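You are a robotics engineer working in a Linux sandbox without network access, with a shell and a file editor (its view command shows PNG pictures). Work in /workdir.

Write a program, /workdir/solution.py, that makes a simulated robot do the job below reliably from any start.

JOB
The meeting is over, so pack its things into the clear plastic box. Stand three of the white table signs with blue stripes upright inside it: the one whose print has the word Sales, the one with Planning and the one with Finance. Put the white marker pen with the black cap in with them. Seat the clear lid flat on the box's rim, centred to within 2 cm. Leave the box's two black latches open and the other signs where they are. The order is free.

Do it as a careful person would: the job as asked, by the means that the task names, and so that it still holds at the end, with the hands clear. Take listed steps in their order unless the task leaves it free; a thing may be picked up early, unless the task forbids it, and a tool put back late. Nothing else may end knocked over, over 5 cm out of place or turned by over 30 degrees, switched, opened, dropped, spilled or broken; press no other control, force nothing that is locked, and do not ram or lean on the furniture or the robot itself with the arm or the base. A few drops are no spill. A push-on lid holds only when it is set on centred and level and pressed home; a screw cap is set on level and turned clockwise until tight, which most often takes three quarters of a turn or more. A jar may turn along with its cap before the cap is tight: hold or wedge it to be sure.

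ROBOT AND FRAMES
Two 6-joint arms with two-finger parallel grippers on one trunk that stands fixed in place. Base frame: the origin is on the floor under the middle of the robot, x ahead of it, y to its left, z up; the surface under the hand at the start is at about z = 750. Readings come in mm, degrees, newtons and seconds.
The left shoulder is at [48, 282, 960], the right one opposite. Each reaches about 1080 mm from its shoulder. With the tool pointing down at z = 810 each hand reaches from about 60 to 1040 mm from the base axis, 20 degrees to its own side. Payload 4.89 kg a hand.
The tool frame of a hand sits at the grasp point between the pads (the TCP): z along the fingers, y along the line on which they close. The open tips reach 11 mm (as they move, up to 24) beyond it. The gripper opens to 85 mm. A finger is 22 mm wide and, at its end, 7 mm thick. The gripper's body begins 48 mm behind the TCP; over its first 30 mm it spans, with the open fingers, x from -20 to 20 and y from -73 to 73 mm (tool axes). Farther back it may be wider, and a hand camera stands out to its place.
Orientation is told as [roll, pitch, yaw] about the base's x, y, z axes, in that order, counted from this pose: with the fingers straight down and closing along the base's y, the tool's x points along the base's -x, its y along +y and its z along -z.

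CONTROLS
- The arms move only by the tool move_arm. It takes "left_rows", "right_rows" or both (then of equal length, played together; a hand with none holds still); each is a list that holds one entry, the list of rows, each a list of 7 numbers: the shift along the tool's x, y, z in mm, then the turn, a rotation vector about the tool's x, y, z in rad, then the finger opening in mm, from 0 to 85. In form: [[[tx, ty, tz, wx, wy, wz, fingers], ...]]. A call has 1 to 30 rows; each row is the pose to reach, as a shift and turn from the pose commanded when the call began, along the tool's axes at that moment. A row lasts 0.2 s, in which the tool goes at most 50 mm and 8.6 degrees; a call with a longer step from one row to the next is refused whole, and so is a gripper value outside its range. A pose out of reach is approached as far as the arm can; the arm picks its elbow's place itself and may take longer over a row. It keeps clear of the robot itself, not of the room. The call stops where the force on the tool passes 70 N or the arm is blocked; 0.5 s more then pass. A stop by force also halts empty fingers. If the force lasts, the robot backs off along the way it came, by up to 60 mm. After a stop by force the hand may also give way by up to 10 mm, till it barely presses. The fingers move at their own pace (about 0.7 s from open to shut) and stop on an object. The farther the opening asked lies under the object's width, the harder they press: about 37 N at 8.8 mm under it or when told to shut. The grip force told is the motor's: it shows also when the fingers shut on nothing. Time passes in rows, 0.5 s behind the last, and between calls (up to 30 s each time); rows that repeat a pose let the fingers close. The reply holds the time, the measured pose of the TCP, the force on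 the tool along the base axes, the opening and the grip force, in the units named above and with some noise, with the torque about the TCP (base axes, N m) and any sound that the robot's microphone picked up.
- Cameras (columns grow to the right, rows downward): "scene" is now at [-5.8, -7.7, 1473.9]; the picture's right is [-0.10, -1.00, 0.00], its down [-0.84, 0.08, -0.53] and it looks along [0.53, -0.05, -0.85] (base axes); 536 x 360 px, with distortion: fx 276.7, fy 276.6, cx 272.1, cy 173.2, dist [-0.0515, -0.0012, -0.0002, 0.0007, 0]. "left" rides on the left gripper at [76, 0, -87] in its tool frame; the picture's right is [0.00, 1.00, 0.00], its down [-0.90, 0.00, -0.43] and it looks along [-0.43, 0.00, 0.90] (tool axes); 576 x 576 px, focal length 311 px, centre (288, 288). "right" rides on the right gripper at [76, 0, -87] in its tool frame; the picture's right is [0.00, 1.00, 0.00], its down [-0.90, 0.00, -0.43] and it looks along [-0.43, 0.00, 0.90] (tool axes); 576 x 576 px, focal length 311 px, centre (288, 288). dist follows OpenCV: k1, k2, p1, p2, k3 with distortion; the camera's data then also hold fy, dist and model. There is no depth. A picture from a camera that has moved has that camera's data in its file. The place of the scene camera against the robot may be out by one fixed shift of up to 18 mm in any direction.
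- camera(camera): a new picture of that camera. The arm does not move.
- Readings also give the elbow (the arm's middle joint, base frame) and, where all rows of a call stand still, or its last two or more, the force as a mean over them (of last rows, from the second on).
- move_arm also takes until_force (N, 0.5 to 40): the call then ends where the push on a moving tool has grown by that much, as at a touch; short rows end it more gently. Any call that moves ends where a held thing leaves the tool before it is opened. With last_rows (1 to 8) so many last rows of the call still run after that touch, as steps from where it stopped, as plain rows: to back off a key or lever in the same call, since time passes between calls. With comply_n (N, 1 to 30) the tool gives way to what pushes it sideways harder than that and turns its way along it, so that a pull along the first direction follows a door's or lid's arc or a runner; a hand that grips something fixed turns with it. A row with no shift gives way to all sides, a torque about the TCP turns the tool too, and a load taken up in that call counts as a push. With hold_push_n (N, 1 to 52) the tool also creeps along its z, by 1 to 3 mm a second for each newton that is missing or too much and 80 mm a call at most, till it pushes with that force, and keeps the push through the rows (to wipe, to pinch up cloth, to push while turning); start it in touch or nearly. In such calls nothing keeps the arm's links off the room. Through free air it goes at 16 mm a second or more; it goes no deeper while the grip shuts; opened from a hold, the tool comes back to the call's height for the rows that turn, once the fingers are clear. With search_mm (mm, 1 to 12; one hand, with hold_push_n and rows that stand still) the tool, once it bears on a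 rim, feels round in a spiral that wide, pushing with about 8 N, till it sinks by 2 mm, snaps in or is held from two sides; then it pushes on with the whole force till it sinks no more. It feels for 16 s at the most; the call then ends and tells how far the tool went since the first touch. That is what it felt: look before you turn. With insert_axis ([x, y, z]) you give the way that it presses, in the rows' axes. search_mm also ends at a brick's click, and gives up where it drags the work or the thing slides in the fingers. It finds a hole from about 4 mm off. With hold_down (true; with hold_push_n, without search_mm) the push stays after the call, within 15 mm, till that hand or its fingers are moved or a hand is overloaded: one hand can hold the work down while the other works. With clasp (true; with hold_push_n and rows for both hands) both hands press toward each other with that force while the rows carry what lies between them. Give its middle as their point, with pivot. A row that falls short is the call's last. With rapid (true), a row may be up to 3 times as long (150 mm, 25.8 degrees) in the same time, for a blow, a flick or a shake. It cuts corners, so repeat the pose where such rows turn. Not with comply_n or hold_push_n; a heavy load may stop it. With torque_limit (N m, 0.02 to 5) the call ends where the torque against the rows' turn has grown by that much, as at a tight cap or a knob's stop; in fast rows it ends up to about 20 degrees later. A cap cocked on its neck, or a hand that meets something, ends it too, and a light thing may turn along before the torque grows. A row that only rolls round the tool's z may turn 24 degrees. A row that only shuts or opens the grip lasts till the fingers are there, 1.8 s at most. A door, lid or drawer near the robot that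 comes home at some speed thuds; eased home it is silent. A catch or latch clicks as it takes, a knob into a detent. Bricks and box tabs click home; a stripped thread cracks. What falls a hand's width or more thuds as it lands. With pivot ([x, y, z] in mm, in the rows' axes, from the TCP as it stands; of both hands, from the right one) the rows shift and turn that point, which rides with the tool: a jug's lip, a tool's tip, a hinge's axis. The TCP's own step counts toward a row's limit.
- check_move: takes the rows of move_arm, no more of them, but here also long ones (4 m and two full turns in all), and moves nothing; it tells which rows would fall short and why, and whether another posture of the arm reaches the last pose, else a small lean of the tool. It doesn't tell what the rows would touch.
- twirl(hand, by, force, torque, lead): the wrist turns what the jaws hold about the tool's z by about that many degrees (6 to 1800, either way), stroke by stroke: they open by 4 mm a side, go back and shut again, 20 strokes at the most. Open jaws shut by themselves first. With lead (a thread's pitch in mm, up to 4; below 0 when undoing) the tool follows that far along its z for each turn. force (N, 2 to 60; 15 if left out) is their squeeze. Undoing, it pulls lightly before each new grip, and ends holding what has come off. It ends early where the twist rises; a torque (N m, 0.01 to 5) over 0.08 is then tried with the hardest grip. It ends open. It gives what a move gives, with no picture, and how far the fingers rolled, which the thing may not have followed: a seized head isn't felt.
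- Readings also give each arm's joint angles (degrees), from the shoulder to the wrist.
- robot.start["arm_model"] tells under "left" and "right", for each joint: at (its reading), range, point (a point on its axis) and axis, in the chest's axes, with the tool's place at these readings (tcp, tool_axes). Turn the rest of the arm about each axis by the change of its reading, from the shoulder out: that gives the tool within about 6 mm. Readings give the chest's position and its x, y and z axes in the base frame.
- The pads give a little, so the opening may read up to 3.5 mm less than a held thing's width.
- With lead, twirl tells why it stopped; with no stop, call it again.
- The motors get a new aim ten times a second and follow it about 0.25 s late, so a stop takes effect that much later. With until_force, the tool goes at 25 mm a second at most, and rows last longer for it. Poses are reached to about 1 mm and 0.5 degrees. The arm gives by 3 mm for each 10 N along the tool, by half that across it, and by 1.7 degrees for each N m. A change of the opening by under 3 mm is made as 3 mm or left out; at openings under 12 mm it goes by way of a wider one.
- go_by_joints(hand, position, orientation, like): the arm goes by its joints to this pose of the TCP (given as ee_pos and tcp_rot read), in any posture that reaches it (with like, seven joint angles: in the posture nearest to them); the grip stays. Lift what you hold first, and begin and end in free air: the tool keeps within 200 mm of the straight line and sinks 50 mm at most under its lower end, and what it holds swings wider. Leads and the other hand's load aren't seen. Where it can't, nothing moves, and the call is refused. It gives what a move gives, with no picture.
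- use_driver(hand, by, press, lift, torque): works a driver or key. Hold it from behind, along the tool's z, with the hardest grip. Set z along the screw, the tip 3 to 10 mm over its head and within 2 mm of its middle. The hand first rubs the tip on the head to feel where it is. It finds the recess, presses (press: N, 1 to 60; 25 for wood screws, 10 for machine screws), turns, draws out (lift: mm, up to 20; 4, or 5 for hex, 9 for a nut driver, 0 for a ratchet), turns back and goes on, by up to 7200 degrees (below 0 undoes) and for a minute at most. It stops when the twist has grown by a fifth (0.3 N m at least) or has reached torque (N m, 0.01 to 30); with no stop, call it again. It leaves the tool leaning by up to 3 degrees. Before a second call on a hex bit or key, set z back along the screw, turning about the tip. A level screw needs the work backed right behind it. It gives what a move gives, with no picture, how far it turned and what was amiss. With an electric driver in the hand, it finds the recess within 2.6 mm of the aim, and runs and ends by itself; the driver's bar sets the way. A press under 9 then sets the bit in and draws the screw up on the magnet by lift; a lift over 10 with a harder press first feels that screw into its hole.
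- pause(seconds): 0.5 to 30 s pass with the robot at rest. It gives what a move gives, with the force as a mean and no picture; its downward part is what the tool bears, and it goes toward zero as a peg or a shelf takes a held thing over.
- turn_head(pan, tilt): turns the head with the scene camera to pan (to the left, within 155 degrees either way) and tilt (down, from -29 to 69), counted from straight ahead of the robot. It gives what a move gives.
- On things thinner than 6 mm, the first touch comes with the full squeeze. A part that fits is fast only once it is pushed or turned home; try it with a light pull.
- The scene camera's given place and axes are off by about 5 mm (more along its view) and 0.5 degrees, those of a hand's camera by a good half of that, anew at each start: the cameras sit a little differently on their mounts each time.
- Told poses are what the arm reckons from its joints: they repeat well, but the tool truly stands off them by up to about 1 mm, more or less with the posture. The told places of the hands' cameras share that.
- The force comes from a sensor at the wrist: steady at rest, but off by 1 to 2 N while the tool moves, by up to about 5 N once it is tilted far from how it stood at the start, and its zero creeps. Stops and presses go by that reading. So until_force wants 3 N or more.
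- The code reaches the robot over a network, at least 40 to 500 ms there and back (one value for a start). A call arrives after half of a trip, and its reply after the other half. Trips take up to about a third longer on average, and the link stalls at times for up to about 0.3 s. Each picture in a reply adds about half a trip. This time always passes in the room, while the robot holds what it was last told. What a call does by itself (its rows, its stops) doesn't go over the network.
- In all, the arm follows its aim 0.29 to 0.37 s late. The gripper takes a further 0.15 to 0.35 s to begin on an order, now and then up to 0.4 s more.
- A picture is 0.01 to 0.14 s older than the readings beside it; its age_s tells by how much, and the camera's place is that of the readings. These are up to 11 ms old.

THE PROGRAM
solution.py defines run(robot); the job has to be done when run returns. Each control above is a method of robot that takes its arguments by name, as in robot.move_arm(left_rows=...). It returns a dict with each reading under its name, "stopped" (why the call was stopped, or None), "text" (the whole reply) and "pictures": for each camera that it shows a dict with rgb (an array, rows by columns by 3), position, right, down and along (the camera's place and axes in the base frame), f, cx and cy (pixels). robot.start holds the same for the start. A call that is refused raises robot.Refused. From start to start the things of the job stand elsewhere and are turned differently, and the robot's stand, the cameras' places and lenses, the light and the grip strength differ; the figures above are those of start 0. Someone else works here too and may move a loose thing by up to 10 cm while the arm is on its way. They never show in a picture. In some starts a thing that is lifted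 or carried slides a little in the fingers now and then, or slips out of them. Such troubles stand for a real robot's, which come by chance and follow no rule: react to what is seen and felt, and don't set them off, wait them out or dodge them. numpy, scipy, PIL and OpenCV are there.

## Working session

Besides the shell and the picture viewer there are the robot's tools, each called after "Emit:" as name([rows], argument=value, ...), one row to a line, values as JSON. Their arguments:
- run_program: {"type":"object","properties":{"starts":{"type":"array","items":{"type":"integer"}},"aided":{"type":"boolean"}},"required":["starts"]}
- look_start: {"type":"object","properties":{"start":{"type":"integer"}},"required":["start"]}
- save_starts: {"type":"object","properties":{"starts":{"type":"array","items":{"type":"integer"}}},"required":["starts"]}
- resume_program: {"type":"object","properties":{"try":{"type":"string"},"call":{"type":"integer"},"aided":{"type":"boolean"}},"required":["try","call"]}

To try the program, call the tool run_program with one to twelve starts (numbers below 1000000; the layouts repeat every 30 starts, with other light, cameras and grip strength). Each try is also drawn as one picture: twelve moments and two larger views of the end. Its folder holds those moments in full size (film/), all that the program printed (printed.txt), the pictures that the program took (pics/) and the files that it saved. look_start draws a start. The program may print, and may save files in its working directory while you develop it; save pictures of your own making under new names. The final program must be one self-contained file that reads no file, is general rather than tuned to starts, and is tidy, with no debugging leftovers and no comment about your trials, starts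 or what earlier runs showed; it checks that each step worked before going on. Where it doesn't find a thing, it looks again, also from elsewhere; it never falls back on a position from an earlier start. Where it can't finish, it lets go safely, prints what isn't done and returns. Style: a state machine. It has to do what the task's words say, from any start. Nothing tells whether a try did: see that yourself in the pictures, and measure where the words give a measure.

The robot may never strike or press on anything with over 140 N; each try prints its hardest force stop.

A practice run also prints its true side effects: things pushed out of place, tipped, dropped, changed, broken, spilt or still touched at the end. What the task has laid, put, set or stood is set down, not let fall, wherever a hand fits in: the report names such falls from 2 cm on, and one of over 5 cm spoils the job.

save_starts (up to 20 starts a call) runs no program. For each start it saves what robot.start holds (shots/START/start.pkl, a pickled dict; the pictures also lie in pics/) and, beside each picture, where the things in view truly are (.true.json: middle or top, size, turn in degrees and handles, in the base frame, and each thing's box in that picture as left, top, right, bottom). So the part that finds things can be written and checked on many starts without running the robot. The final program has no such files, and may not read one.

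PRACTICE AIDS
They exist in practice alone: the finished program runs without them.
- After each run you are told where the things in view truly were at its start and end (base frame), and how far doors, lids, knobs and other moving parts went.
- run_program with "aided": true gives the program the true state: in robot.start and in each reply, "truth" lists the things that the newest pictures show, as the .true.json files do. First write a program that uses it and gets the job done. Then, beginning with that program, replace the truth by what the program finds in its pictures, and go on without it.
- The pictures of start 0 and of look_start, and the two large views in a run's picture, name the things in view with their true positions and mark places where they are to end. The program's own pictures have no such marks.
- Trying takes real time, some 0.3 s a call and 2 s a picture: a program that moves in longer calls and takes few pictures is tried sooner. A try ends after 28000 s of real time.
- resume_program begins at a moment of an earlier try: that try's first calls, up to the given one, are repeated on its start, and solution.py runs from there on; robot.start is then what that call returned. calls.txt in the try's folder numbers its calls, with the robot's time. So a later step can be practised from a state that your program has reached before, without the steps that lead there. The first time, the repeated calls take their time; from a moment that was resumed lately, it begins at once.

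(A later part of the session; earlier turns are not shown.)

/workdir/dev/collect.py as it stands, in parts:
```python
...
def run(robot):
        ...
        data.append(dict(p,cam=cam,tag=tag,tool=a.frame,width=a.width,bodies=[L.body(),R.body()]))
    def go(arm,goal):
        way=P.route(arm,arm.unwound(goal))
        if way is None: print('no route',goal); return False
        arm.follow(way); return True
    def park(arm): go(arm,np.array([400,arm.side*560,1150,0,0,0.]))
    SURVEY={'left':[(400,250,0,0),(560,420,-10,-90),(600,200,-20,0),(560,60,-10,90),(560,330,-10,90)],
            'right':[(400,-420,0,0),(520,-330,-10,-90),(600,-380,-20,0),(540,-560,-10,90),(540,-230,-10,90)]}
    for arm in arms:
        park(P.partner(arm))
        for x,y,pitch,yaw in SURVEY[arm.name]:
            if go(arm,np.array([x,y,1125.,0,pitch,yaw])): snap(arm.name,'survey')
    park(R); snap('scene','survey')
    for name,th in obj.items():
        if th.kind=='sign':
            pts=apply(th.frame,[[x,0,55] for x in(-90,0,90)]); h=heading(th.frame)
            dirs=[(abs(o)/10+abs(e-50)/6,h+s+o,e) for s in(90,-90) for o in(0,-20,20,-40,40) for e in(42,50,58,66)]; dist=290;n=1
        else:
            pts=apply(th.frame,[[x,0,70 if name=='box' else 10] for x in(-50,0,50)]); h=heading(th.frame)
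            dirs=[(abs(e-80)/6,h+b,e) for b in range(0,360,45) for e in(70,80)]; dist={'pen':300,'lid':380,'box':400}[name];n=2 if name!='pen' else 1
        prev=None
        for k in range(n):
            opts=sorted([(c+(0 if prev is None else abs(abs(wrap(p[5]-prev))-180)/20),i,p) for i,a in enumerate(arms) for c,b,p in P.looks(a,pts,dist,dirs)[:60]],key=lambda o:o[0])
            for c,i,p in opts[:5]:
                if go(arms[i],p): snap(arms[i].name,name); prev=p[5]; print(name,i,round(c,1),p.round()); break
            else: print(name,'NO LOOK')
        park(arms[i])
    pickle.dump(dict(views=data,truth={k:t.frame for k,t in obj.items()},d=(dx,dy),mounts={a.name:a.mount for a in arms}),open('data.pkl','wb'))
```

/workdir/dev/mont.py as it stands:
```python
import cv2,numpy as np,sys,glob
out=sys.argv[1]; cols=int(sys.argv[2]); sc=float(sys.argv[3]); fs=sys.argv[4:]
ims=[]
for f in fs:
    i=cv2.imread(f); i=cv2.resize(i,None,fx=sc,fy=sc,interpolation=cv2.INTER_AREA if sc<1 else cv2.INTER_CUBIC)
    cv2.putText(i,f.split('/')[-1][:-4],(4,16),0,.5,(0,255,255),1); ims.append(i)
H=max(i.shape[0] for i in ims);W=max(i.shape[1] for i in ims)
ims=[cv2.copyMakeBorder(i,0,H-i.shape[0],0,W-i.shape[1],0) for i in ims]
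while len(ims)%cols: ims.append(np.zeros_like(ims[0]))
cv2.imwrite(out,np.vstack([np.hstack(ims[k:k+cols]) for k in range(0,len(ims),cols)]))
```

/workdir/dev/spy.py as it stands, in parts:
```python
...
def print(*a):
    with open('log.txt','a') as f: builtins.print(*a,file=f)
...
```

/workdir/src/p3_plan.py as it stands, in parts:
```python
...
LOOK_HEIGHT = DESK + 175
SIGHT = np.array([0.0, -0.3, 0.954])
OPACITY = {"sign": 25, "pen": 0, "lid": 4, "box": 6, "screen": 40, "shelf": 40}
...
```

```bash
cd /workdir && grep -v "^   #" runs/015_start0/log.txt | cut -c1-150; ls runs/015_start0/; python3 dev/mont.py viz/a.png 5 0.66 $(ls runs/015_start0/pics/*.png | grep -v /000_)
```

```text
sign0 1 4.9 [ 748. -168.  995.    0.  -32.   -5.]
sign1 1 4.0 [ 538. -421.  984.  -28.  -21.   -4.]
sign2 1 5.5 [ 421. -101.  956.   40.    4.   -6.]
box 0 1.8 [ 675.  263. 1130.   -0.   -2.   -3.]
box 0 4.7 [ 659.  272. 1130.   -0.   -2.  132.]
pen 0 1.2 [595. 529. 972.  -0.  -2.  -0.]
lid 1 1.9 [ 543. -208. 1050.    0.   -2.    8.]
lid 1 4.8 [ 522. -221. 1050.    0.   -2. -127.]
calls.txt
data.pkl
film
film.png
log.txt
pics
printed.txt
solution.py
```

View /workdir/viz/a.png

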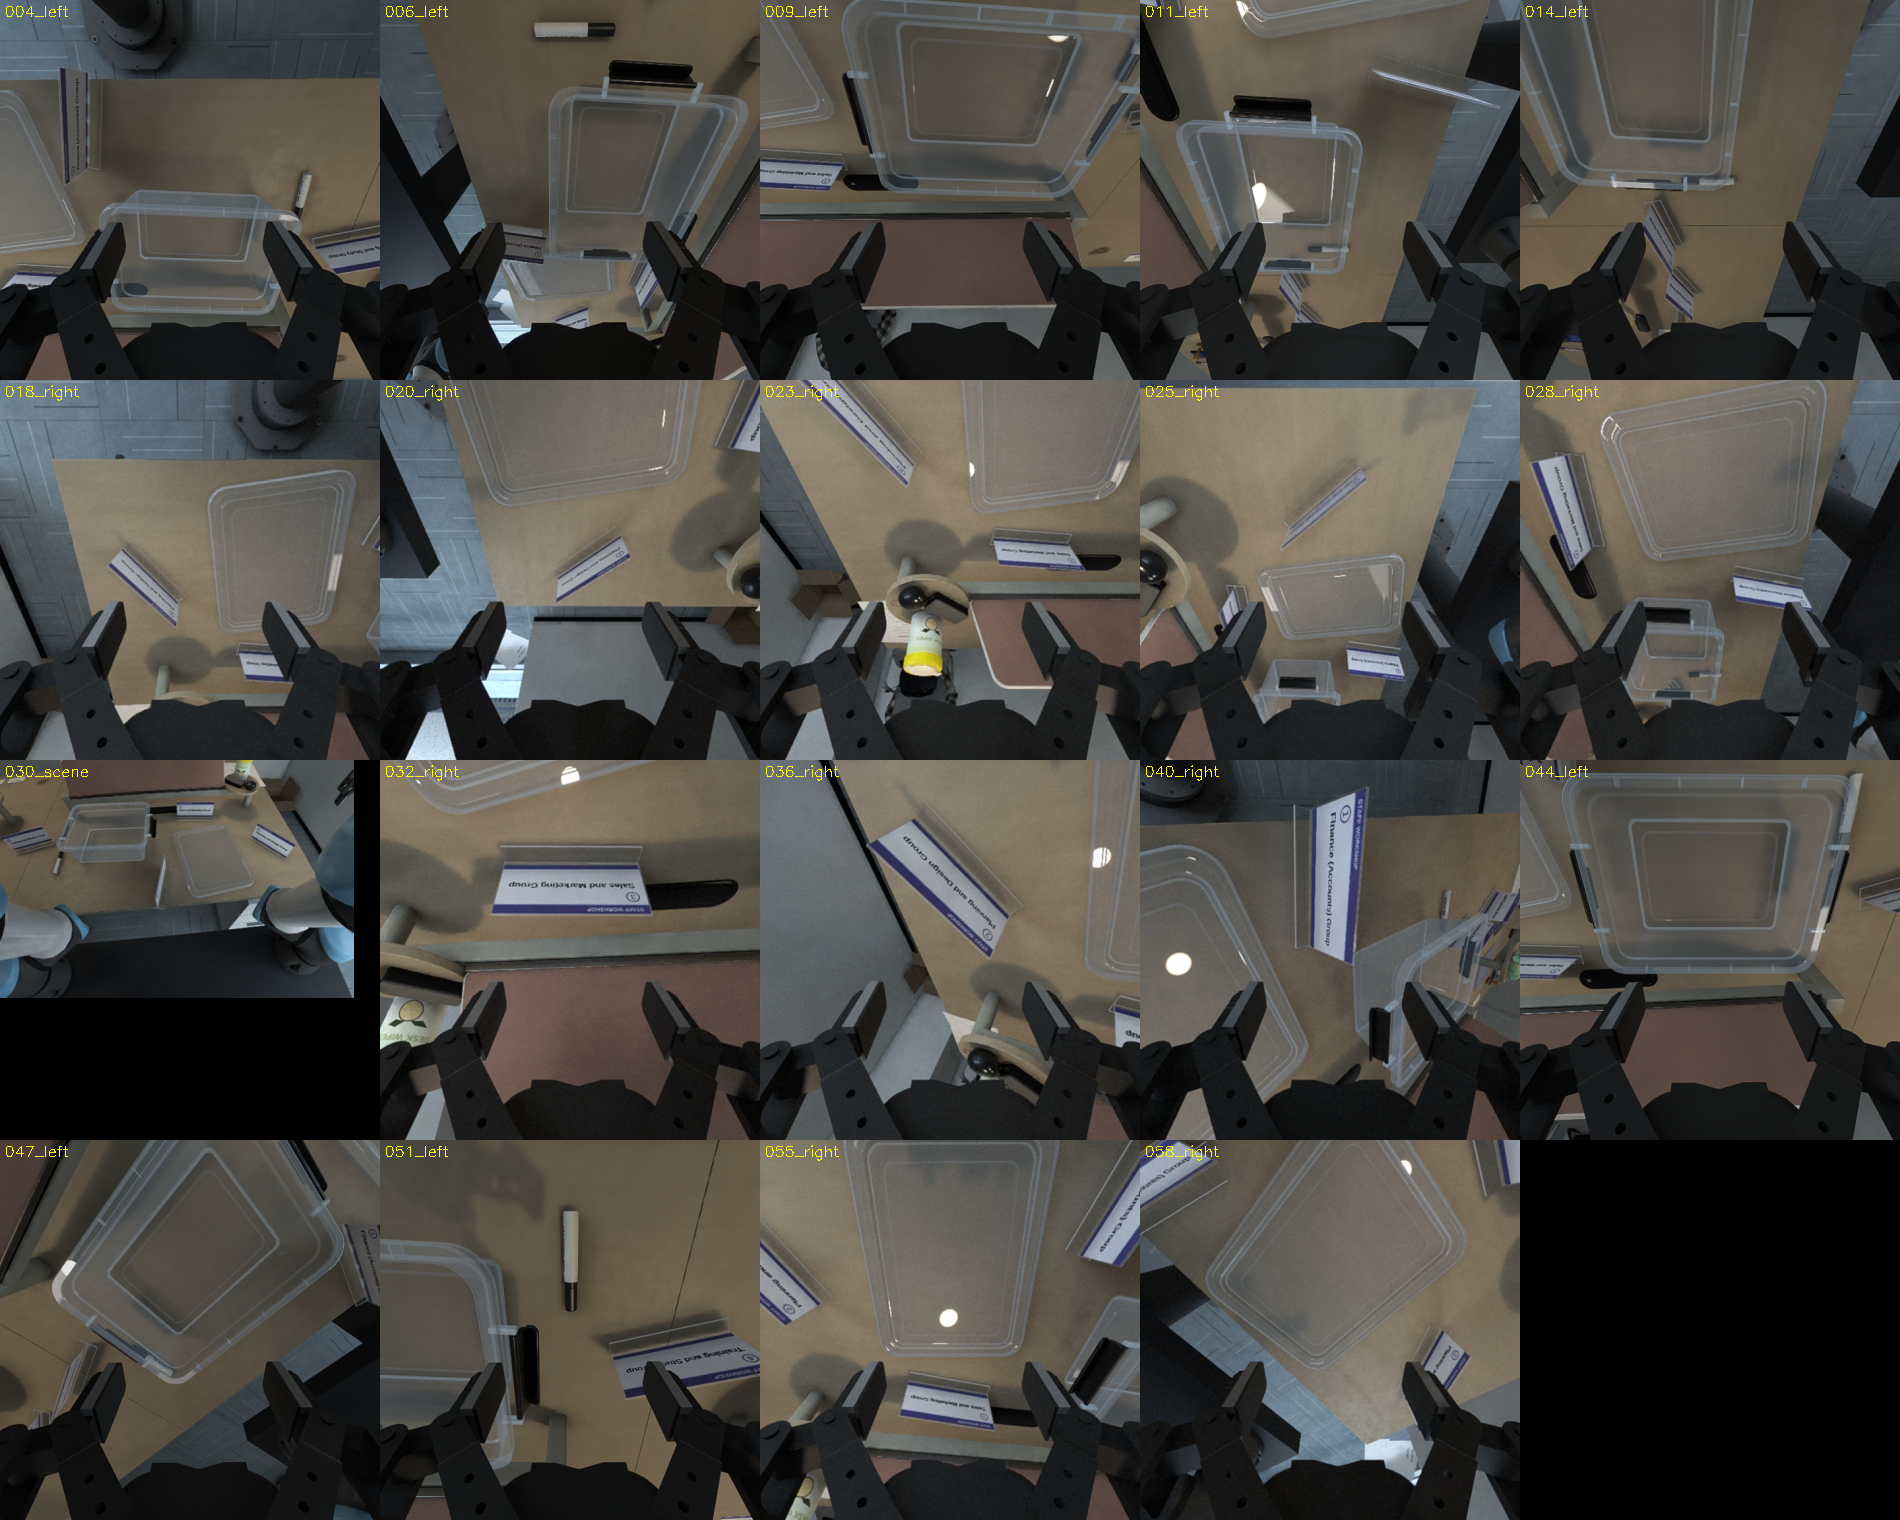

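```bash
cd /workdir && python3 - <<'E'
s=open('dev/collect.py').read()
a=s.index("    SURVEY="); b=s.index("    for arm in arms:\n        park")
s=s[:a]+"""    SURVEY={'left':[(400,300,0,0),(540,430,-10,-90),(600,200,-25,0),(540,130,-10,90)],
            'right':[(400,-400,0,0),(520,-280,-10,-90),(600,-380,-25,0),(520,-480,-10,90)]}
"""+s[b:]
s=s.replace("1125.,0,pitch","1190.,0,pitch").replace("'lid':380,'box':400","'lid':400,'box':430")
open('dev/collect.py','w').write(s)
E
sed -i 's/SIGHT = np.array(\[0.0, -0.3, 0.954\])/SIGHT = np.array([0.0, -0.26, 0.9656])/' src/p3_plan.py; cat src/p1_geom.py src/p2_arm.py src/p3_plan.py dev/spy.py dev/collect.py > solution.py
```

```text
(no output)
```

Emit:
run_program(starts=[1,2,3,4,5,6,7,8,9,10,11,12], aided=true)

```text
start 1: the program ran to its end; ended at 95 s after 42 calls; force stops 0; side effects: none; picture: runs/016_start1/film.png
truly, at the start (base frame, mm): table sign middle [799.0, -302.0, 804.0], turned -78.0 degrees; storage box top [607.0, 217.0, 754.0], turned 78.0 degrees; table sign middle [446.0, -672.0, 804.0], turned 142.0 degrees; table sign middle [303.0, 143.0, 804.0], turned 118.0 degrees; marker pen middle [508.0, 480.0, 759.0], turned -90.0 degrees; clear box lid middle [522.0, -382.0, 758.0], turned 8.0 degrees; rim of the clear storage box top [607.0, 217.0, 881.0], turned 78.0 degrees; clear storage box middle [607.0, 217.0, 822.0], turned 78.0 degrees; left latch of the clear box middle [565.0, 13.0, 860.0], turned to 158.0 degrees (shut 0.0, open 158.0); right latch of the clear box middle [649.0, 421.0, 860.0], turned to 158.0 degrees (shut 0.0, open 158.0); power bank middle [846.0, -441.0, 917.0], turned -133.0 degrees; earbud case lid middle [795.0, -512.0, 937.0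], turned to -0.0 degrees (shut 0.0, open 100.0); black marker pen cap middle [561.0, 480.0, 760.0], turned -90.0 degrees; earbud case middle [795.0, -512.0, 916.0], turned -70.0 degrees
truly, at the end (base frame, mm): table sign middle [799.0, -302.0, 804.0], turned -78.0 degrees; storage box top [607.0, 217.0, 754.0], turned 78.0 degrees; table sign middle [446.0, -672.0, 804.0], turned 142.0 degrees; table sign middle [303.0, 143.0, 804.0], turned 118.0 degrees; marker pen middle [508.0, 480.0, 759.0], turned -90.0 degrees; clear box lid middle [522.0, -382.0, 758.0], turned 8.0 degrees; rim of the clear storage box top [607.0, 217.0, 881.0], turned 78.0 degrees; right latch of the clear box middle [649.0, 421.0, 860.0], turned to 158.0 degrees (shut 0.0, open 158.0); black marker pen cap middle [561.0, 480.0, 760.0], turned -90.0 degrees; table sign middle [650.0, 650.0, 804.0], turned -76.0 degrees
truly, parts that move: left latch of the clear box turns from 0 (shut) to 158 (open) degrees: 158 at the start, 158 to 158 on the way, 158 at the end; right latch of the clear box turns from 0 (shut) to 158 (open) degrees: 158 at the start, 158 to 158 on the way, 158 at the end; earbud case lid turns from 0 (shut) to 100 (open) degrees: -0 at the start, -0 to -0 on the way, -0 at the end; canister flap turns from 0 (shut) to 130 (open) degrees: -0 at the start, -0 to -0 on the way, -0 at the end; right cable flap turns from 0 (shut) to 100 (open) degrees: -0 at the start, -0 to -0 on the way, -0 at the end

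start 2: the program ran to its end; ended at 97 s after 42 calls; force stops 0; side effects: none; picture: runs/016_start2/film.png
truly, at the start (base frame, mm): table sign middle [793.0, -499.0, 804.0], turned -102.0 degrees; storage box top [609.0, 238.0, 754.0], turned -89.0 degrees; table sign middle [537.0, -593.0, 804.0], turned 141.0 degrees; table sign middle [356.0, 124.0, 804.0], turned -99.0 degrees; marker pen middle [558.0, 480.0, 759.0], turned -90.0 degrees; clear box lid middle [514.0, -241.0, 758.0], turned 8.0 degrees; rim of the clear storage box top [609.0, 238.0, 881.0], turned -89.0 degrees; right latch of the clear box middle [614.0, 30.0, 860.0], turned to 158.0 degrees (shut 0.0, open 158.0); clear storage box middle [609.0, 238.0, 822.0], turned -89.0 degrees; left latch of the clear box middle [604.0, 446.0, 860.0], turned to 158.0 degrees (shut 0.0, open 158.0)
truly, at the end (base frame, mm): table sign middle [793.0, -499.0, 804.0], turned -102.0 degrees; storage box top [609.0, 238.0, 754.0], turned -89.0 degrees; table sign middle [537.0, -593.0, 804.0], turned 141.0 degrees; table sign middle [356.0, 124.0, 804.0], turned -99.0 degrees; marker pen middle [558.0, 480.0, 759.0], turned -90.0 degrees; clear box lid middle [514.0, -241.0, 758.0], turned 8.0 degrees; rim of the clear storage box top [609.0, 238.0, 881.0], turned -89.0 degrees; left latch of the clear box middle [604.0, 446.0, 860.0], turned to 158.0 degrees (shut 0.0, open 158.0)
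truly, parts that move: right latch of the clear box turns from 0 (shut) to 158 (open) degrees: 158 at the start, 158 to 158 on the way, 158 at the end; left latch of the clear box turns from 0 (shut) to 158 (open) degrees: 158 at the start, 158 to 158 on the way, 158 at the end; earbud case lid turns from 0 (shut) to 100 (open) degrees: -0 at the start, -0 to -0 on the way, -0 at the end; canister flap turns from 0 (shut) to 130 (open) degrees: -0 at the start, -0 to -0 on the way, -0 at the end

start 3: the program ran to its end; ended at 121 s after 42 calls; force stops 0; side effects: none; picture: runs/016_start3/film.png
truly, at the start (base frame, mm): table sign middle [734.0, -251.0, 804.0], turned -78.0 degrees; storage box top [594.0, 249.0, 754.0], turned -87.0 degrees; table sign middle [441.0, -571.0, 804.0], turned -26.0 degrees; table sign middle [307.0, 420.0, 804.0], turned -94.0 degrees; marker pen middle [458.0, 530.0, 759.0], turned -90.0 degrees; clear box lid middle [413.0, -182.0, 758.0], turned 8.0 degrees; rim of the clear storage box top [594.0, 249.0, 881.0], turned -87.0 degrees; clear storage box middle [594.0, 249.0, 822.0], turned -87.0 degrees; left latch of the clear box middle [583.0, 457.0, 860.0], turned to 158.0 degrees (shut 0.0, open 158.0); right latch of the clear box middle [605.0, 41.0, 860.0], turned to 158.0 degrees (shut 0.0, open 158.0); black marker pen cap middle [511.0, 530.0, 760.0], turned -90.0 degrees
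truly, at the end (base frame, mm): table sign middle [734.0, -251.0, 804.0], turned -78.0 degrees; storage box top [594.0, 249.0, 754.0], turned -87.0 degrees; table sign middle [441.0, -571.0, 804.0], turned -26.0 degrees; table sign middle [307.0, 420.0, 804.0], turned -94.0 degrees; marker pen middle [458.0, 530.0, 759.0], turned -90.0 degrees; clear box lid middle [413.0, -182.0, 758.0], turned 8.0 degrees; rim of the clear storage box top [594.0, 249.0, 881.0], turned -87.0 degrees; left latch of the clear box middle [583.0, 457.0, 860.0], turned to 158.0 degrees (shut 0.0, open 158.0); black marker pen cap middle [511.0, 530.0, 760.0], turned -90.0 degrees; earbud case lid middle [745.0, -462.0, 937.0], turned to -0.0 degrees (shut 0.0, open 100.0); earbud case middle [745.0, -462.0, 916.0], turned -70.0 degrees; table sign middle [600.0, 700.0, 804.0], turned -76.0 degrees
truly, parts that move: left latch of the clear box turns from 0 (shut) to 158 (open) degrees: 158 at the start, 158 to 158 on the way, 158 at the end; right latch of the clear box turns from 0 (shut) to 158 (open) degrees: 158 at the start, 158 to 158 on the way, 158 at the end; earbud case lid turns from 0 (shut) to 100 (open) degrees: -0 at the start, -0 to -0 on the way, -0 at the end; canister flap turns from 0 (shut) to 130 (open) degrees: -0 at the start, -0 to -0 on the way, -0 at the end

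start 4: the program ran to its end; ended at 106 s after 42 calls; force stops 0; side effects: none; picture: runs/016_start4/film.png
truly, at the start (base frame, mm): table sign middle [689.0, -299.0, 804.0], turned -97.0 degrees; storage box top [537.0, 161.0, 754.0], turned 109.0 degrees; table sign middle [482.0, -612.0, 804.0], turned -136.0 degrees; table sign middle [261.0, 202.0, 804.0], turned 77.0 degrees; marker pen middle [458.0, 430.0, 759.0], turned -90.0 degrees; clear box lid middle [402.0, -275.0, 758.0], turned 8.0 degrees; rim of the clear storage box top [537.0, 161.0, 881.0], turned 109.0 degrees; left latch of the clear box middle [604.0, -36.0, 860.0], turned to 158.0 degrees (shut 0.0, open 158.0); right latch of the clear box middle [470.0, 358.0, 860.0], turned to 158.0 degrees (shut 0.0, open 158.0); clear storage box middle [537.0, 161.0, 822.0], turned 109.0 degrees
truly, at the end (base frame, mm): table sign middle [689.0, -299.0, 804.0], turned -97.0 degrees; storage box top [537.0, 161.0, 754.0], turned 109.0 degrees; table sign middle [482.0, -612.0, 804.0], turned -136.0 degrees; table sign middle [261.0, 202.0, 804.0], turned 77.0 degrees; marker pen middle [458.0, 430.0, 759.0], turned -90.0 degrees; clear box lid middle [402.0, -275.0, 758.0], turned 8.0 degrees; rim of the clear storage box top [537.0, 161.0, 881.0], turned 109.0 degrees; right latch of the clear box middle [470.0, 358.0, 860.0], turned to 158.0 degrees (shut 0.0, open 158.0); earbud case lid middle [746.0, -561.0, 937.0], turned to -0.0 degrees (shut 0.0, open 100.0); table sign middle [600.0, 600.0, 804.0], turned -76.0 degrees; earbud case middle [746.0, -561.0, 916.0], turned -70.0 degrees; black marker pen cap middle [511.0, 430.0, 760.0], turned -90.0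 degrees
truly, parts that move: left latch of the clear box turns from 0 (shut) to 158 (open) degrees: 158 at the start, 158 to 158 on the way, 158 at the end; right latch of the clear box turns from 0 (shut) to 158 (open) degrees: 158 at the start, 158 to 158 on the way, 158 at the end; earbud case lid turns from 0 (shut) to 100 (open) degrees: -0 at the start, -0 to -0 on the way, -0 at the end; canister flap turns from 0 (shut) to 130 (open) degrees: -0 at the start, -0 to -0 on the way, -0 at the end

start 5: the program ran to its end; ended at 105 s after 42 calls; force stops 0; side effects: none; picture: runs/016_start5/film.png
truly, at the start (base frame, mm): table sign middle [689.0, -400.0, 804.0], turned -88.0 degrees; storage box top [519.0, 171.0, 754.0], turned -89.0 degrees; table sign middle [522.0, -560.0, 804.0], turned 161.0 degrees; table sign middle [260.0, 169.0, 804.0], turned -71.0 degrees; marker pen middle [458.0, 480.0, 759.0], turned -90.0 degrees; clear box lid middle [415.0, -245.0, 758.0], turned 8.0 degrees; rim of the clear storage box top [519.0, 171.0, 881.0], turned -89.0 degrees; clear storage box middle [519.0, 171.0, 822.0], turned -89.0 degrees; right latch of the clear box middle [521.0, -37.0, 860.0], turned to 158.0 degrees (shut 0.0, open 158.0); left latch of the clear box middle [517.0, 379.0, 860.0], turned to 158.0 degrees (shut 0.0, open 158.0)
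truly, at the end (base frame, mm): table sign middle [689.0, -400.0, 804.0], turned -88.0 degrees; storage box top [519.0, 171.0, 754.0], turned -89.0 degrees; table sign middle [522.0, -560.0, 804.0], turned 161.0 degrees; table sign middle [260.0, 169.0, 804.0], turned -71.0 degrees; marker pen middle [458.0, 480.0, 759.0], turned -90.0 degrees; clear box lid middle [415.0, -245.0, 758.0], turned 8.0 degrees; rim of the clear storage box top [519.0, 171.0, 881.0], turned -89.0 degrees; left latch of the clear box middle [517.0, 379.0, 860.0], turned to 158.0 degrees (shut 0.0, open 158.0); earbud case lid middle [745.0, -512.0, 937.0], turned to -0.0 degrees (shut 0.0, open 100.0); black marker pen cap middle [511.0, 480.0, 760.0], turned -90.0 degrees; earbud case middle [745.0, -512.0, 916.0], turned -70.0 degrees; table sign middle [600.0, 650.0, 804.0], turned -76.0 degrees
truly, parts that move: right latch of the clear box turns from 0 (shut) to 158 (open) degrees: 158 at the start, 158 to 158 on the way, 158 at the end; left latch of the clear box turns from 0 (shut) to 158 (open) degrees: 158 at the start, 158 to 158 on the way, 158 at the end; earbud case lid turns from 0 (shut) to 100 (open) degrees: -0 at the start, -0 to -0 on the way, -0 at the end; canister flap turns from 0 (shut) to 130 (open) degrees: -0 at the start, -0 to -0 on the way, -0 at the end

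start 6: the program ran to its end; ended at 99 s after 42 calls; force stops 0; side effects: none; picture: runs/016_start6/film.png
truly, at the start (base frame, mm): table sign middle [776.0, -338.0, 804.0], turned -108.0 degrees; storage box top [628.0, 130.0, 754.0], turned -96.0 degrees; table sign middle [330.0, -632.0, 804.0], turned 142.0 degrees; table sign middle [335.0, 204.0, 804.0], turned 170.0 degrees; marker pen middle [508.0, 430.0, 759.0], turned -90.0 degrees; clear box lid middle [480.0, -310.0, 758.0], turned 8.0 degrees; rim of the clear storage box top [628.0, 130.0, 881.0], turned -96.0 degrees; right latch of the clear box middle [606.0, -77.0, 860.0], turned to 158.0 degrees (shut 0.0, open 158.0); clear storage box middle [628.0, 130.0, 822.0], turned -96.0 degrees; power bank middle [846.0, -491.0, 917.0], turned -133.0 degrees; earbud case lid middle [795.0, -562.0, 937.0], turned to -0.0 degrees (shut 0.0, open 100.0); left latch of the clear box middle [651.0, 337.0, 860.0], turned to 158.0 degrees (shut 0.0, open 158.0)
truly, at the end (base frame, mm): table sign middle [776.0, -338.0, 804.0], turned -108.0 degrees; storage box top [628.0, 130.0, 754.0], turned -96.0 degrees; table sign middle [330.0, -632.0, 804.0], turned 142.0 degrees; table sign middle [335.0, 204.0, 804.0], turned 170.0 degrees; marker pen middle [508.0, 430.0, 759.0], turned -90.0 degrees; clear box lid middle [480.0, -310.0, 758.0], turned 8.0 degrees; rim of the clear storage box top [628.0, 130.0, 881.0], turned -96.0 degrees; table sign middle [650.0, 600.0, 804.0], turned -76.0 degrees; black marker pen cap middle [561.0, 430.0, 760.0], turned -90.0 degrees; left latch of the clear box middle [651.0, 337.0, 860.0], turned to 158.0 degrees (shut 0.0, open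 158.0); earbud case lid middle [795.0, -562.0, 937.0], turned to -0.0 degrees (shut 0.0, open 100.0)
truly, parts that move: right latch of the clear box turns from 0 (shut) to 158 (open) degrees: 158 at the start, 158 to 158 on the way, 158 at the end; earbud case lid turns from 0 (shut) to 100 (open) degrees: -0 at the start, -0 to -0 on the way, -0 at the end; left latch of the clear box turns from 0 (shut) to 158 (open) degrees: 158 at the start, 158 to 158 on the way, 158 at the end; canister flap turns from 0 (shut) to 130 (open) degrees: -0 at the start, -0 to -0 on the way, -0 at the end; right cable flap turns from 0 (shut) to 100 (open) degrees: -0 at the start, -0 to -0 on the way, -0 at the end; drawer key turns from 0 (shut) to 90 (open) degrees: 90 at the start, 90 to 90 on the way, 90 at the end

start 7: the program ran to its end; ended at 114 s after 42 calls; force stops 0; side effects: none; picture: runs/016_start7/film.png
truly, at the start (base frame, mm): table sign middle [818.0, -140.0, 804.0], turned 96.0 degrees; storage box top [619.0, 121.0, 754.0], turned -89.0 degrees; table sign middle [605.0, -711.0, 804.0], turned 67.0 degrees; table sign middle [401.0, 1.0, 804.0], turned -107.0 degrees; marker pen middle [558.0, 430.0, 759.0], turned -90.0 degrees; clear box lid middle [480.0, -295.0, 758.0], turned 8.0 degrees; rim of the clear storage box top [619.0, 121.0, 881.0], turned -89.0 degrees; right latch of the clear box middle [621.0, -87.0, 860.0], turned to 158.0 degrees (shut 0.0, open 158.0); clear storage box middle [619.0, 121.0, 822.0], turned -89.0 degrees; left latch of the clear box middle [617.0, 329.0, 860.0], turned to 158.0 degrees (shut 0.0, open 158.0)
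truly, at the end (base frame, mm): table sign middle [818.0, -140.0, 804.0], turned 96.0 degrees; storage box top [619.0, 121.0, 754.0], turned -89.0 degrees; table sign middle [605.0, -711.0, 804.0], turned 67.0 degrees; table sign middle [401.0, 1.0, 804.0], turned -107.0 degrees; marker pen middle [558.0, 430.0, 759.0], turned -90.0 degrees; clear box lid middle [480.0, -295.0, 758.0], turned 8.0 degrees; rim of the clear storage box top [619.0, 121.0, 881.0], turned -89.0 degrees; left latch of the clear box middle [617.0, 329.0, 860.0], turned to 158.0 degrees (shut 0.0, open 158.0)
truly, parts that move: right latch of the clear box turns from 0 (shut) to 158 (open) degrees: 158 at the start, 158 to 158 on the way, 158 at the end; left latch of the clear box turns from 0 (shut) to 158 (open) degrees: 158 at the start, 158 to 158 on the way, 158 at the end; earbud case lid turns from 0 (shut) to 100 (open) degrees: -0 at the start, -0 to -0 on the way, -0 at the end; canister flap turns from 0 (shut) to 130 (open) degrees: -0 at the start, -0 to -0 on the way, -0 at the end; right cable flap turns from 0 (shut) to 100 (open) degrees: -0 at the start, -0 to -0 on the way, -0 at the end

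start 8: the program ran to its end; ended at 103 s after 42 calls; force stops 0; side effects: none; picture: runs/016_start8/film.png
truly, at the start (base frame, mm): table sign middle [834.0, -198.0, 804.0], turned 102.0 degrees; storage box top [647.0, 196.0, 754.0], turned 113.0 degrees; table sign middle [559.0, -557.0, 804.0], turned 153.0 degrees; table sign middle [361.0, 42.0, 804.0], turned -102.0 degrees; marker pen middle [558.0, 480.0, 759.0], turned -90.0 degrees; clear box lid middle [530.0, -260.0, 758.0], turned 8.0 degrees; rim of the clear storage box top [647.0, 196.0, 881.0], turned 113.0 degrees; right latch of the clear box middle [565.0, 387.0, 860.0], turned to 158.0 degrees (shut 0.0, open 158.0); clear storage box middle [647.0, 196.0, 822.0], turned 113.0 degrees; left latch of the clear box middle [729.0, 4.0, 860.0], turned to 158.0 degrees (shut 0.0, open 158.0); black marker pen cap middle [611.0, 480.0, 760.0], turned -90.0 degrees
truly, at the end (base frame, mm): table sign middle [834.0, -198.0, 804.0], turned 102.0 degrees; storage box top [647.0, 196.0, 754.0], turned 113.0 degrees; table sign middle [559.0, -557.0, 804.0], turned 153.0 degrees; table sign middle [361.0, 42.0, 804.0], turned -102.0 degrees; marker pen middle [558.0, 480.0, 759.0], turned -90.0 degrees; clear box lid middle [530.0, -260.0, 758.0], turned 8.0 degrees; rim of the clear storage box top [647.0, 196.0, 881.0], turned 113.0 degrees; right latch of the clear box middle [565.0, 387.0, 860.0], turned to 158.0 degrees (shut 0.0, open 158.0)
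truly, parts that move: right latch of the clear box turns from 0 (shut) to 158 (open) degrees: 158 at the start, 158 to 158 on the way, 158 at the end; left latch of the clear box turns from 0 (shut) to 158 (open) degrees: 158 at the start, 158 to 158 on the way, 158 at the end; earbud case lid turns from 0 (shut) to 100 (open) degrees: -0 at the start, -0 to -0 on the way, -0 at the end; canister flap turns from 0 (shut) to 130 (open) degrees: -0 at the start, -0 to -0 on the way, -0 at the end; right cable flap turns from 0 (shut) to 100 (open) degrees: -0 at the start, -0 to -0 on the way, -0 at the end

start 9: the program ran to its end; ended at 107 s after 42 calls; force stops 0; side effects: none; picture: runs/016_start9/film.png
truly, at the start (base frame, mm): table sign middle [761.0, -330.0, 804.0], turned -67.0 degrees; storage box top [608.0, 160.0, 754.0], turned 107.0 degrees; table sign middle [497.0, -627.0, 804.0], turned 130.0 degrees; table sign middle [279.0, -11.0, 804.0], turned -99.0 degrees; marker pen middle [508.0, 430.0, 759.0], turned -90.0 degrees; clear box lid middle [418.0, -314.0, 758.0], turned 8.0 degrees; rim of the clear storage box top [608.0, 160.0, 881.0], turned 107.0 degrees; clear storage box middle [608.0, 160.0, 822.0], turned 107.0 degrees; right latch of the clear box middle [546.0, 358.0, 860.0], turned to 158.0 degrees (shut 0.0, open 158.0); left latch of the clear box middle [670.0, -39.0, 860.0], turned to 158.0 degrees (shut 0.0, open 158.0)
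truly, at the end (base frame, mm): table sign middle [761.0, -330.0, 804.0], turned -67.0 degrees; storage box top [608.0, 160.0, 754.0], turned 107.0 degrees; table sign middle [497.0, -627.0, 804.0], turned 130.0 degrees; table sign middle [279.0, -11.0, 804.0], turned -99.0 degrees; marker pen middle [508.0, 430.0, 759.0], turned -90.0 degrees; clear box lid middle [418.0, -314.0, 758.0], turned 8.0 degrees; rim of the clear storage box top [608.0, 160.0, 881.0], turned 107.0 degrees; right latch of the clear box middle [546.0, 358.0, 860.0], turned to 158.0 degrees (shut 0.0, open 158.0); table sign middle [650.0, 600.0, 804.0], turned -76.0 degrees; black marker pen cap middle [561.0, 430.0, 760.0], turned -90.0 degrees; earbud case lid middle [795.0, -562.0, 937.0], turned to -0.0 degrees (shut 0.0, open 100.0)
truly, parts that move: right latch of the clear box turns from 0 (shut) to 158 (open) degrees: 158 at the start, 158 to 158 on the way, 158 at the end; left latch of the clear box turns from 0 (shut) to 158 (open) degrees: 158 at the start, 158 to 158 on the way, 158 at the end; earbud case lid turns from 0 (shut) to 100 (open) degrees: -0 at the start, -0 to -0 on the way, -0 at the end; canister flap turns from 0 (shut) to 130 (open) degrees: -0 at the start, -0 to -0 on the way, -0 at the end; right cable flap turns from 0 (shut) to 100 (open) degrees: -0 at the start, -0 to -0 on the way, -0 at the end

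start 10: the program ran to its end; ended at 106 s after 42 calls; force stops 0; side effects: none; picture: runs/016_start10/film.png
truly, at the start (base frame, mm): table sign middle [784.0, 6.0, 804.0], turned 99.0 degrees; storage box top [569.0, 221.0, 754.0], turned -89.0 degrees; table sign middle [519.0, -482.0, 804.0], turned 66.0 degrees; table sign middle [289.0, 141.0, 804.0], turned -87.0 degrees; marker pen middle [508.0, 530.0, 759.0], turned -90.0 degrees; clear box lid middle [429.0, -179.0, 758.0], turned 8.0 degrees; rim of the clear storage box top [569.0, 221.0, 881.0], turned -89.0 degrees; left latch of the clear box middle [567.0, 429.0, 860.0], turned to 158.0 degrees (shut 0.0, open 158.0); right latch of the clear box middle [571.0, 13.0, 860.0], turned to 158.0 degrees (shut 0.0, open 158.0); clear storage box middle [569.0, 221.0, 822.0], turned -89.0 degrees; power bank middle [846.0, -391.0, 917.0], turned -133.0 degrees; earbud case lid middle [795.0, -462.0, 937.0], turned to -0.0 degrees (shut 0.0, open 100.0); earbud case middle [795.0, -462.0, 916.0], turned -70.0 degrees; canister flap middle [906.0, -441.0, 1032.0], turned to -0.0 degrees (shut 0.0, open 130.0); yellow canister lid middle [905.0, -442.0, 1020.0], turned -123.0 degrees
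truly, at the end (base frame, mm): table sign middle [784.0, 6.0, 804.0], turned 99.0 degrees; storage box top [569.0, 221.0, 754.0], turned -89.0 degrees; table sign middle [519.0, -482.0, 804.0], turned 66.0 degrees; table sign middle [289.0, 141.0, 804.0], turned -87.0 degrees; marker pen middle [508.0, 530.0, 759.0], turned -90.0 degrees; clear box lid middle [429.0, -179.0, 758.0], turned 8.0 degrees; rim of the clear storage box top [569.0, 221.0, 881.0], turned -89.0 degrees; left latch of the clear box middle [567.0, 429.0, 860.0], turned to 158.0 degrees (shut 0.0, open 158.0); black marker pen cap middle [561.0, 530.0, 760.0], turned -90.0 degrees
truly, parts that move: left latch of the clear box turns from 0 (shut) to 158 (open) degrees: 158 at the start, 158 to 158 on the way, 158 at the end; right latch of the clear box turns from 0 (shut) to 158 (open) degrees: 158 at the start, 158 to 158 on the way, 158 at the end; earbud case lid turns from 0 (shut) to 100 (open) degrees: -0 at the start, -0 to -0 on the way, -0 at the end; canister flap turns from 0 (shut) to 130 (open) degrees: -0 at the start, -0 to -0 on the way, -0 at the end; right cable flap turns from 0 (shut) to 100 (open) degrees: -0 at the start, -0 to -0 on the way, -0 at the end

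start 11: the program crashed; ended at 57 s after 27 calls; force stops 0; side effects: none; picture: runs/016_start11/film.png
truly, at the start (base frame, mm): table sign middle [746.0, -240.0, 804.0], turned -72.0 degrees; storage box top [519.0, 221.0, 754.0], turned -89.0 degrees; table sign middle [355.0, -584.0, 804.0], turned -65.0 degrees; table sign middle [293.0, 280.0, 804.0], turned 80.0 degrees; marker pen middle [458.0, 530.0, 759.0], turned -90.0 degrees; clear box lid middle [430.0, -210.0, 758.0], turned 8.0 degrees; rim of the clear storage box top [519.0, 221.0, 881.0], turned -89.0 degrees; left latch of the clear box middle [517.0, 430.0, 860.0], turned to 158.0 degrees (shut 0.0, open 158.0); right latch of the clear box middle [521.0, 13.0, 860.0], turned to 158.0 degrees (shut 0.0, open 158.0); clear storage box middle [519.0, 221.0, 822.0], turned -89.0 degrees
truly, at the end (base frame, mm): table sign middle [746.0, -240.0, 804.0], turned -72.0 degrees; storage box top [519.0, 221.0, 754.0], turned -89.0 degrees; table sign middle [355.0, -584.0, 804.0], turned -65.0 degrees; table sign middle [293.0, 280.0, 804.0], turned 80.0 degrees; marker pen middle [458.0, 530.0, 759.0], turned -90.0 degrees; clear box lid middle [430.0, -210.0, 758.0], turned 8.0 degrees; rim of the clear storage box top [519.0, 221.0, 881.0], turned -89.0 degrees; right latch of the clear box middle [521.0, 13.0, 860.0], turned to 158.0 degrees (shut 0.0, open 158.0); left latch of the clear box middle [517.0, 430.0, 860.0], turned to 158.0 degrees (shut 0.0, open 158.0); clear storage box middle [519.0, 221.0, 822.0], turned -89.0 degrees; table sign middle [600.0, 700.0, 804.0], turned -76.0 degrees
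truly, parts that move: left latch of the clear box turns from 0 (shut) to 158 (open) degrees: 158 at the start, 158 to 158 on the way, 158 at the end; right latch of the clear box turns from 0 (shut) to 158 (open) degrees: 158 at the start, 158 to 158 on the way, 158 at the end; earbud case lid turns from 0 (shut) to 100 (open) degrees: -0 at the start, -0 to -0 on the way, -0 at the end; canister flap turns from 0 (shut) to 130 (open) degrees: -0 at the start, -0 to -0 on the way, -0 at the end; right cable flap turns from 0 (shut) to 100 (open) degrees: -0 at the start, -0 to -0 on the way, -0 at the end
Traceback (most recent call last):
  File "solution.py", line 765, in run
    if go(arms[i],p): snap(arms[i].name,name); prev=p[5]; print(name,i,round(c,1),p.round()); break
       ~~^^^^^^^^^^^
  File "solution.py", line 745, in go
    arm.follow(way); return True
    ~~~~~~~~~~^^^^^
  File "solution.py", line 374, in follow
    raise Setback(f"the {self.name} arm stopped on its way: {stopped}")
<run_path>.Setback: the right arm stopped on its way: the pose was not reached

start 12: the program ran to its end; ended at 100 s after 42 calls; force stops 0; side effects: none; picture: runs/016_start12/film.png
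truly, at the start (base frame, mm): table sign middle [837.0, -146.0, 804.0], turned 102.0 degrees; storage box top [619.0, 121.0, 754.0], turned -89.0 degrees; table sign middle [692.0, -636.0, 804.0], turned 60.0 degrees; table sign middle [375.0, 53.0, 804.0], turned -113.0 degrees; marker pen middle [558.0, 430.0, 759.0], turned -90.0 degrees; clear box lid middle [467.0, -337.0, 758.0], turned 8.0 degrees; rim of the clear storage box top [619.0, 121.0, 881.0], turned -89.0 degrees; left latch of the clear box middle [617.0, 329.0, 860.0], turned to 158.0 degrees (shut 0.0, open 158.0); clear storage box middle [619.0, 121.0, 822.0], turned -89.0 degrees; right latch of the clear box middle [621.0, -87.0, 860.0], turned to 158.0 degrees (shut 0.0, open 158.0); earbud case lid middle [845.0, -562.0, 937.0], turned to -0.0 degrees (shut 0.0, open 100.0)
truly, at the end (base frame, mm): table sign middle [837.0, -146.0, 804.0], turned 102.0 degrees; storage box top [619.0, 121.0, 754.0], turned -89.0 degrees; table sign middle [692.0, -636.0, 804.0], turned 60.0 degrees; table sign middle [375.0, 53.0, 804.0], turned -113.0 degrees; marker pen middle [558.0, 430.0, 759.0], turned -90.0 degrees; clear box lid middle [467.0, -337.0, 758.0], turned 8.0 degrees; rim of the clear storage box top [619.0, 121.0, 881.0], turned -89.0 degrees; left latch of the clear box middle [617.0, 329.0, 860.0], turned to 158.0 degrees (shut 0.0, open 158.0)
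truly, parts that move: left latch of the clear box turns from 0 (shut) to 158 (open) degrees: 158 at the start, 158 to 158 on the way, 158 at the end; right latch of the clear box turns from 0 (shut) to 158 (open) degrees: 158 at the start, 158 to 158 on the way, 158 at the end; earbud case lid turns from 0 (shut) to 100 (open) degrees: -0 at the start, -0 to -0 on the way, -0 at the end; canister flap turns from 0 (shut) to 130 (open) degrees: -0 at the start, -0 to -0 on the way, -0 at the end; right cable flap turns from 0 (shut) to 100 (open) degrees: -0 at the start, -0 to -0 on the way, -0 at the end
```

```bash
cd /workdir && tail -7 runs/016_start11/log.txt | cut -c1-700; tail -4 runs/014_start13/log.txt | cut -c1-600; grep -h "NO LOOK\|no route" runs/016_*/log.txt; grep -h EXTRA runs/01[0-6]_*/log.txt | grep -v heard | cut -c1-300 | sort | uniq -c | sort -rn | head
```

```text
sign0 1 4.5 [ 672. -264.  990.   -0.  -30.   18.]
   #23 t47 right [400, -560, 1149] [0, 0, 0] w85.1 F[0.1, 0.4, -0.5]   
   #24 t50 right [284, -617, 990] [0, -30, 25] w85.1 F[1.5, 0.9, -0.2]   
sign1 1 3.7 [ 285. -617.  990.   -0.  -30.   25.]
   #26 t52 right [400, -559, 1149] [0, 0, 0] w85.1 F[0.7, -0.3, -0.8]   
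      EXTRA {'right hand out of reach, approached as far as the arm can': 'row 19 (row 19: the arm would meet the other arm; short by 35.0 mm and 1.0 degrees)'}
   #27 t57 right [255, 109, 1025] [0, -23, -8] w85.1 F[1.0, 0.4, 0.7]   
   #48 t80 pause    
backed [470.0, -689.0, 804.0] 91.0 0 [-2.2 -0.4  0.4] 12.0
      EXTRA {'right hand out of reach, approached as far as the arm can': 'row 3 (row 3: joint 6 at its end (1 is at the shoulder); short by 31.0 mm and 0.0 degrees)'}
   #51 t83 right [420, -690, 819] [-64, 0, 90] w12.0 F[-2.8, -0.1, 0.3]   
      1       EXTRA {'right hand out of reach, approached as far as the arm can': 'row 3 (row 3: joint 6 at its end (1 is at the shoulder); short by 31.0 mm and 0.0 degrees)'}
      1       EXTRA {'right hand out of reach, approached as far as the arm can': 'row 19 (row 19: the arm would meet the other arm; short by 35.0 mm and 1.0 degrees)'}
```

```bash
cd /workdir && cat > dev/data.py <<'E'
import sys,glob,pickle,time,re,numpy as np,cv2
sys.path.insert(0,'/workdir')
def code(*parts):
    g={'__name__':'sol'}
    import types
    m=types.ModuleType('sol'); sys.modules['sol']=m
    exec(compile(''.join(open('/workdir/src/'+p+'.py').read() for p in parts),'sol','exec'),m.__dict__); return m.__dict__
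def sets():
    out={}
    for f in glob.glob('/workdir/runs/*/data.pkl'):
        out[int(re.search(r'start(\d+)',f).group(1))]=f
    return dict(sorted(out.items()))
def load(s): return pickle.load(open(sets()[s],'rb'))
E
cat > /tmp/f1.py <<'E'
exec(open('/workdir/dev/data.py').read())
rows=[]
for s,tag in ((3,'box'),(7,'lid'),(9,'box')):
    d=load(s); v=[v for v in d['views'] if v['tag']==tag][0]
    rgb=v['rgb'].astype(np.float32); lg=np.log(cv2.GaussianBlur(rgb,(0,0),0.8)+8)
    B=lg[...,2]; BR=lg[...,2]-lg[...,0]
    def line(a): return cv2.GaussianBlur(a,(0,0),0.8)-cv2.GaussianBlur(a,(0,0),3)
    g=lambda a,k:np.repeat(np.clip(128+a*k,0,255).astype(np.uint8)[...,None],3,2)
    rows.append(np.hstack([v['rgb'],g(line(B),1200),g(line(BR),1800)])[:420])
cv2.imwrite('/workdir/viz/a.png',np.vstack(rows)[:,:,::-1]); print([k for k in v if k not in('rgb','bodies')]); print({k:d['views'][8][k] for k in d['views'][8] if k not in('rgb','bodies','tool')})
E
python3 /tmp/f1.py
```

```text
['position', 'right', 'down', 'along', 'f', 'cx', 'cy', 'age_s', 'cam', 'tag', 'tool', 'width']
{'position': array([   3.9,  -13.6, 1485.7]), 'right': array([-0.1491, -0.9888,  0.    ]), 'down': array([-0.757 ,  0.1141, -0.6434]), 'along': array([ 0.6362, -0.0959, -0.7656]), 'f': 281.5, 'cx': 272.1, 'cy': 173.2, 'fy': 281.4, 'dist': array([-0.0515, -0.0012, -0.0002,  0.0007,  0.    ]), 'model': 'radial', 'age_s': 0.129, 'cam': 'scene', 'tag': 'survey', 'width': 85.3}
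```

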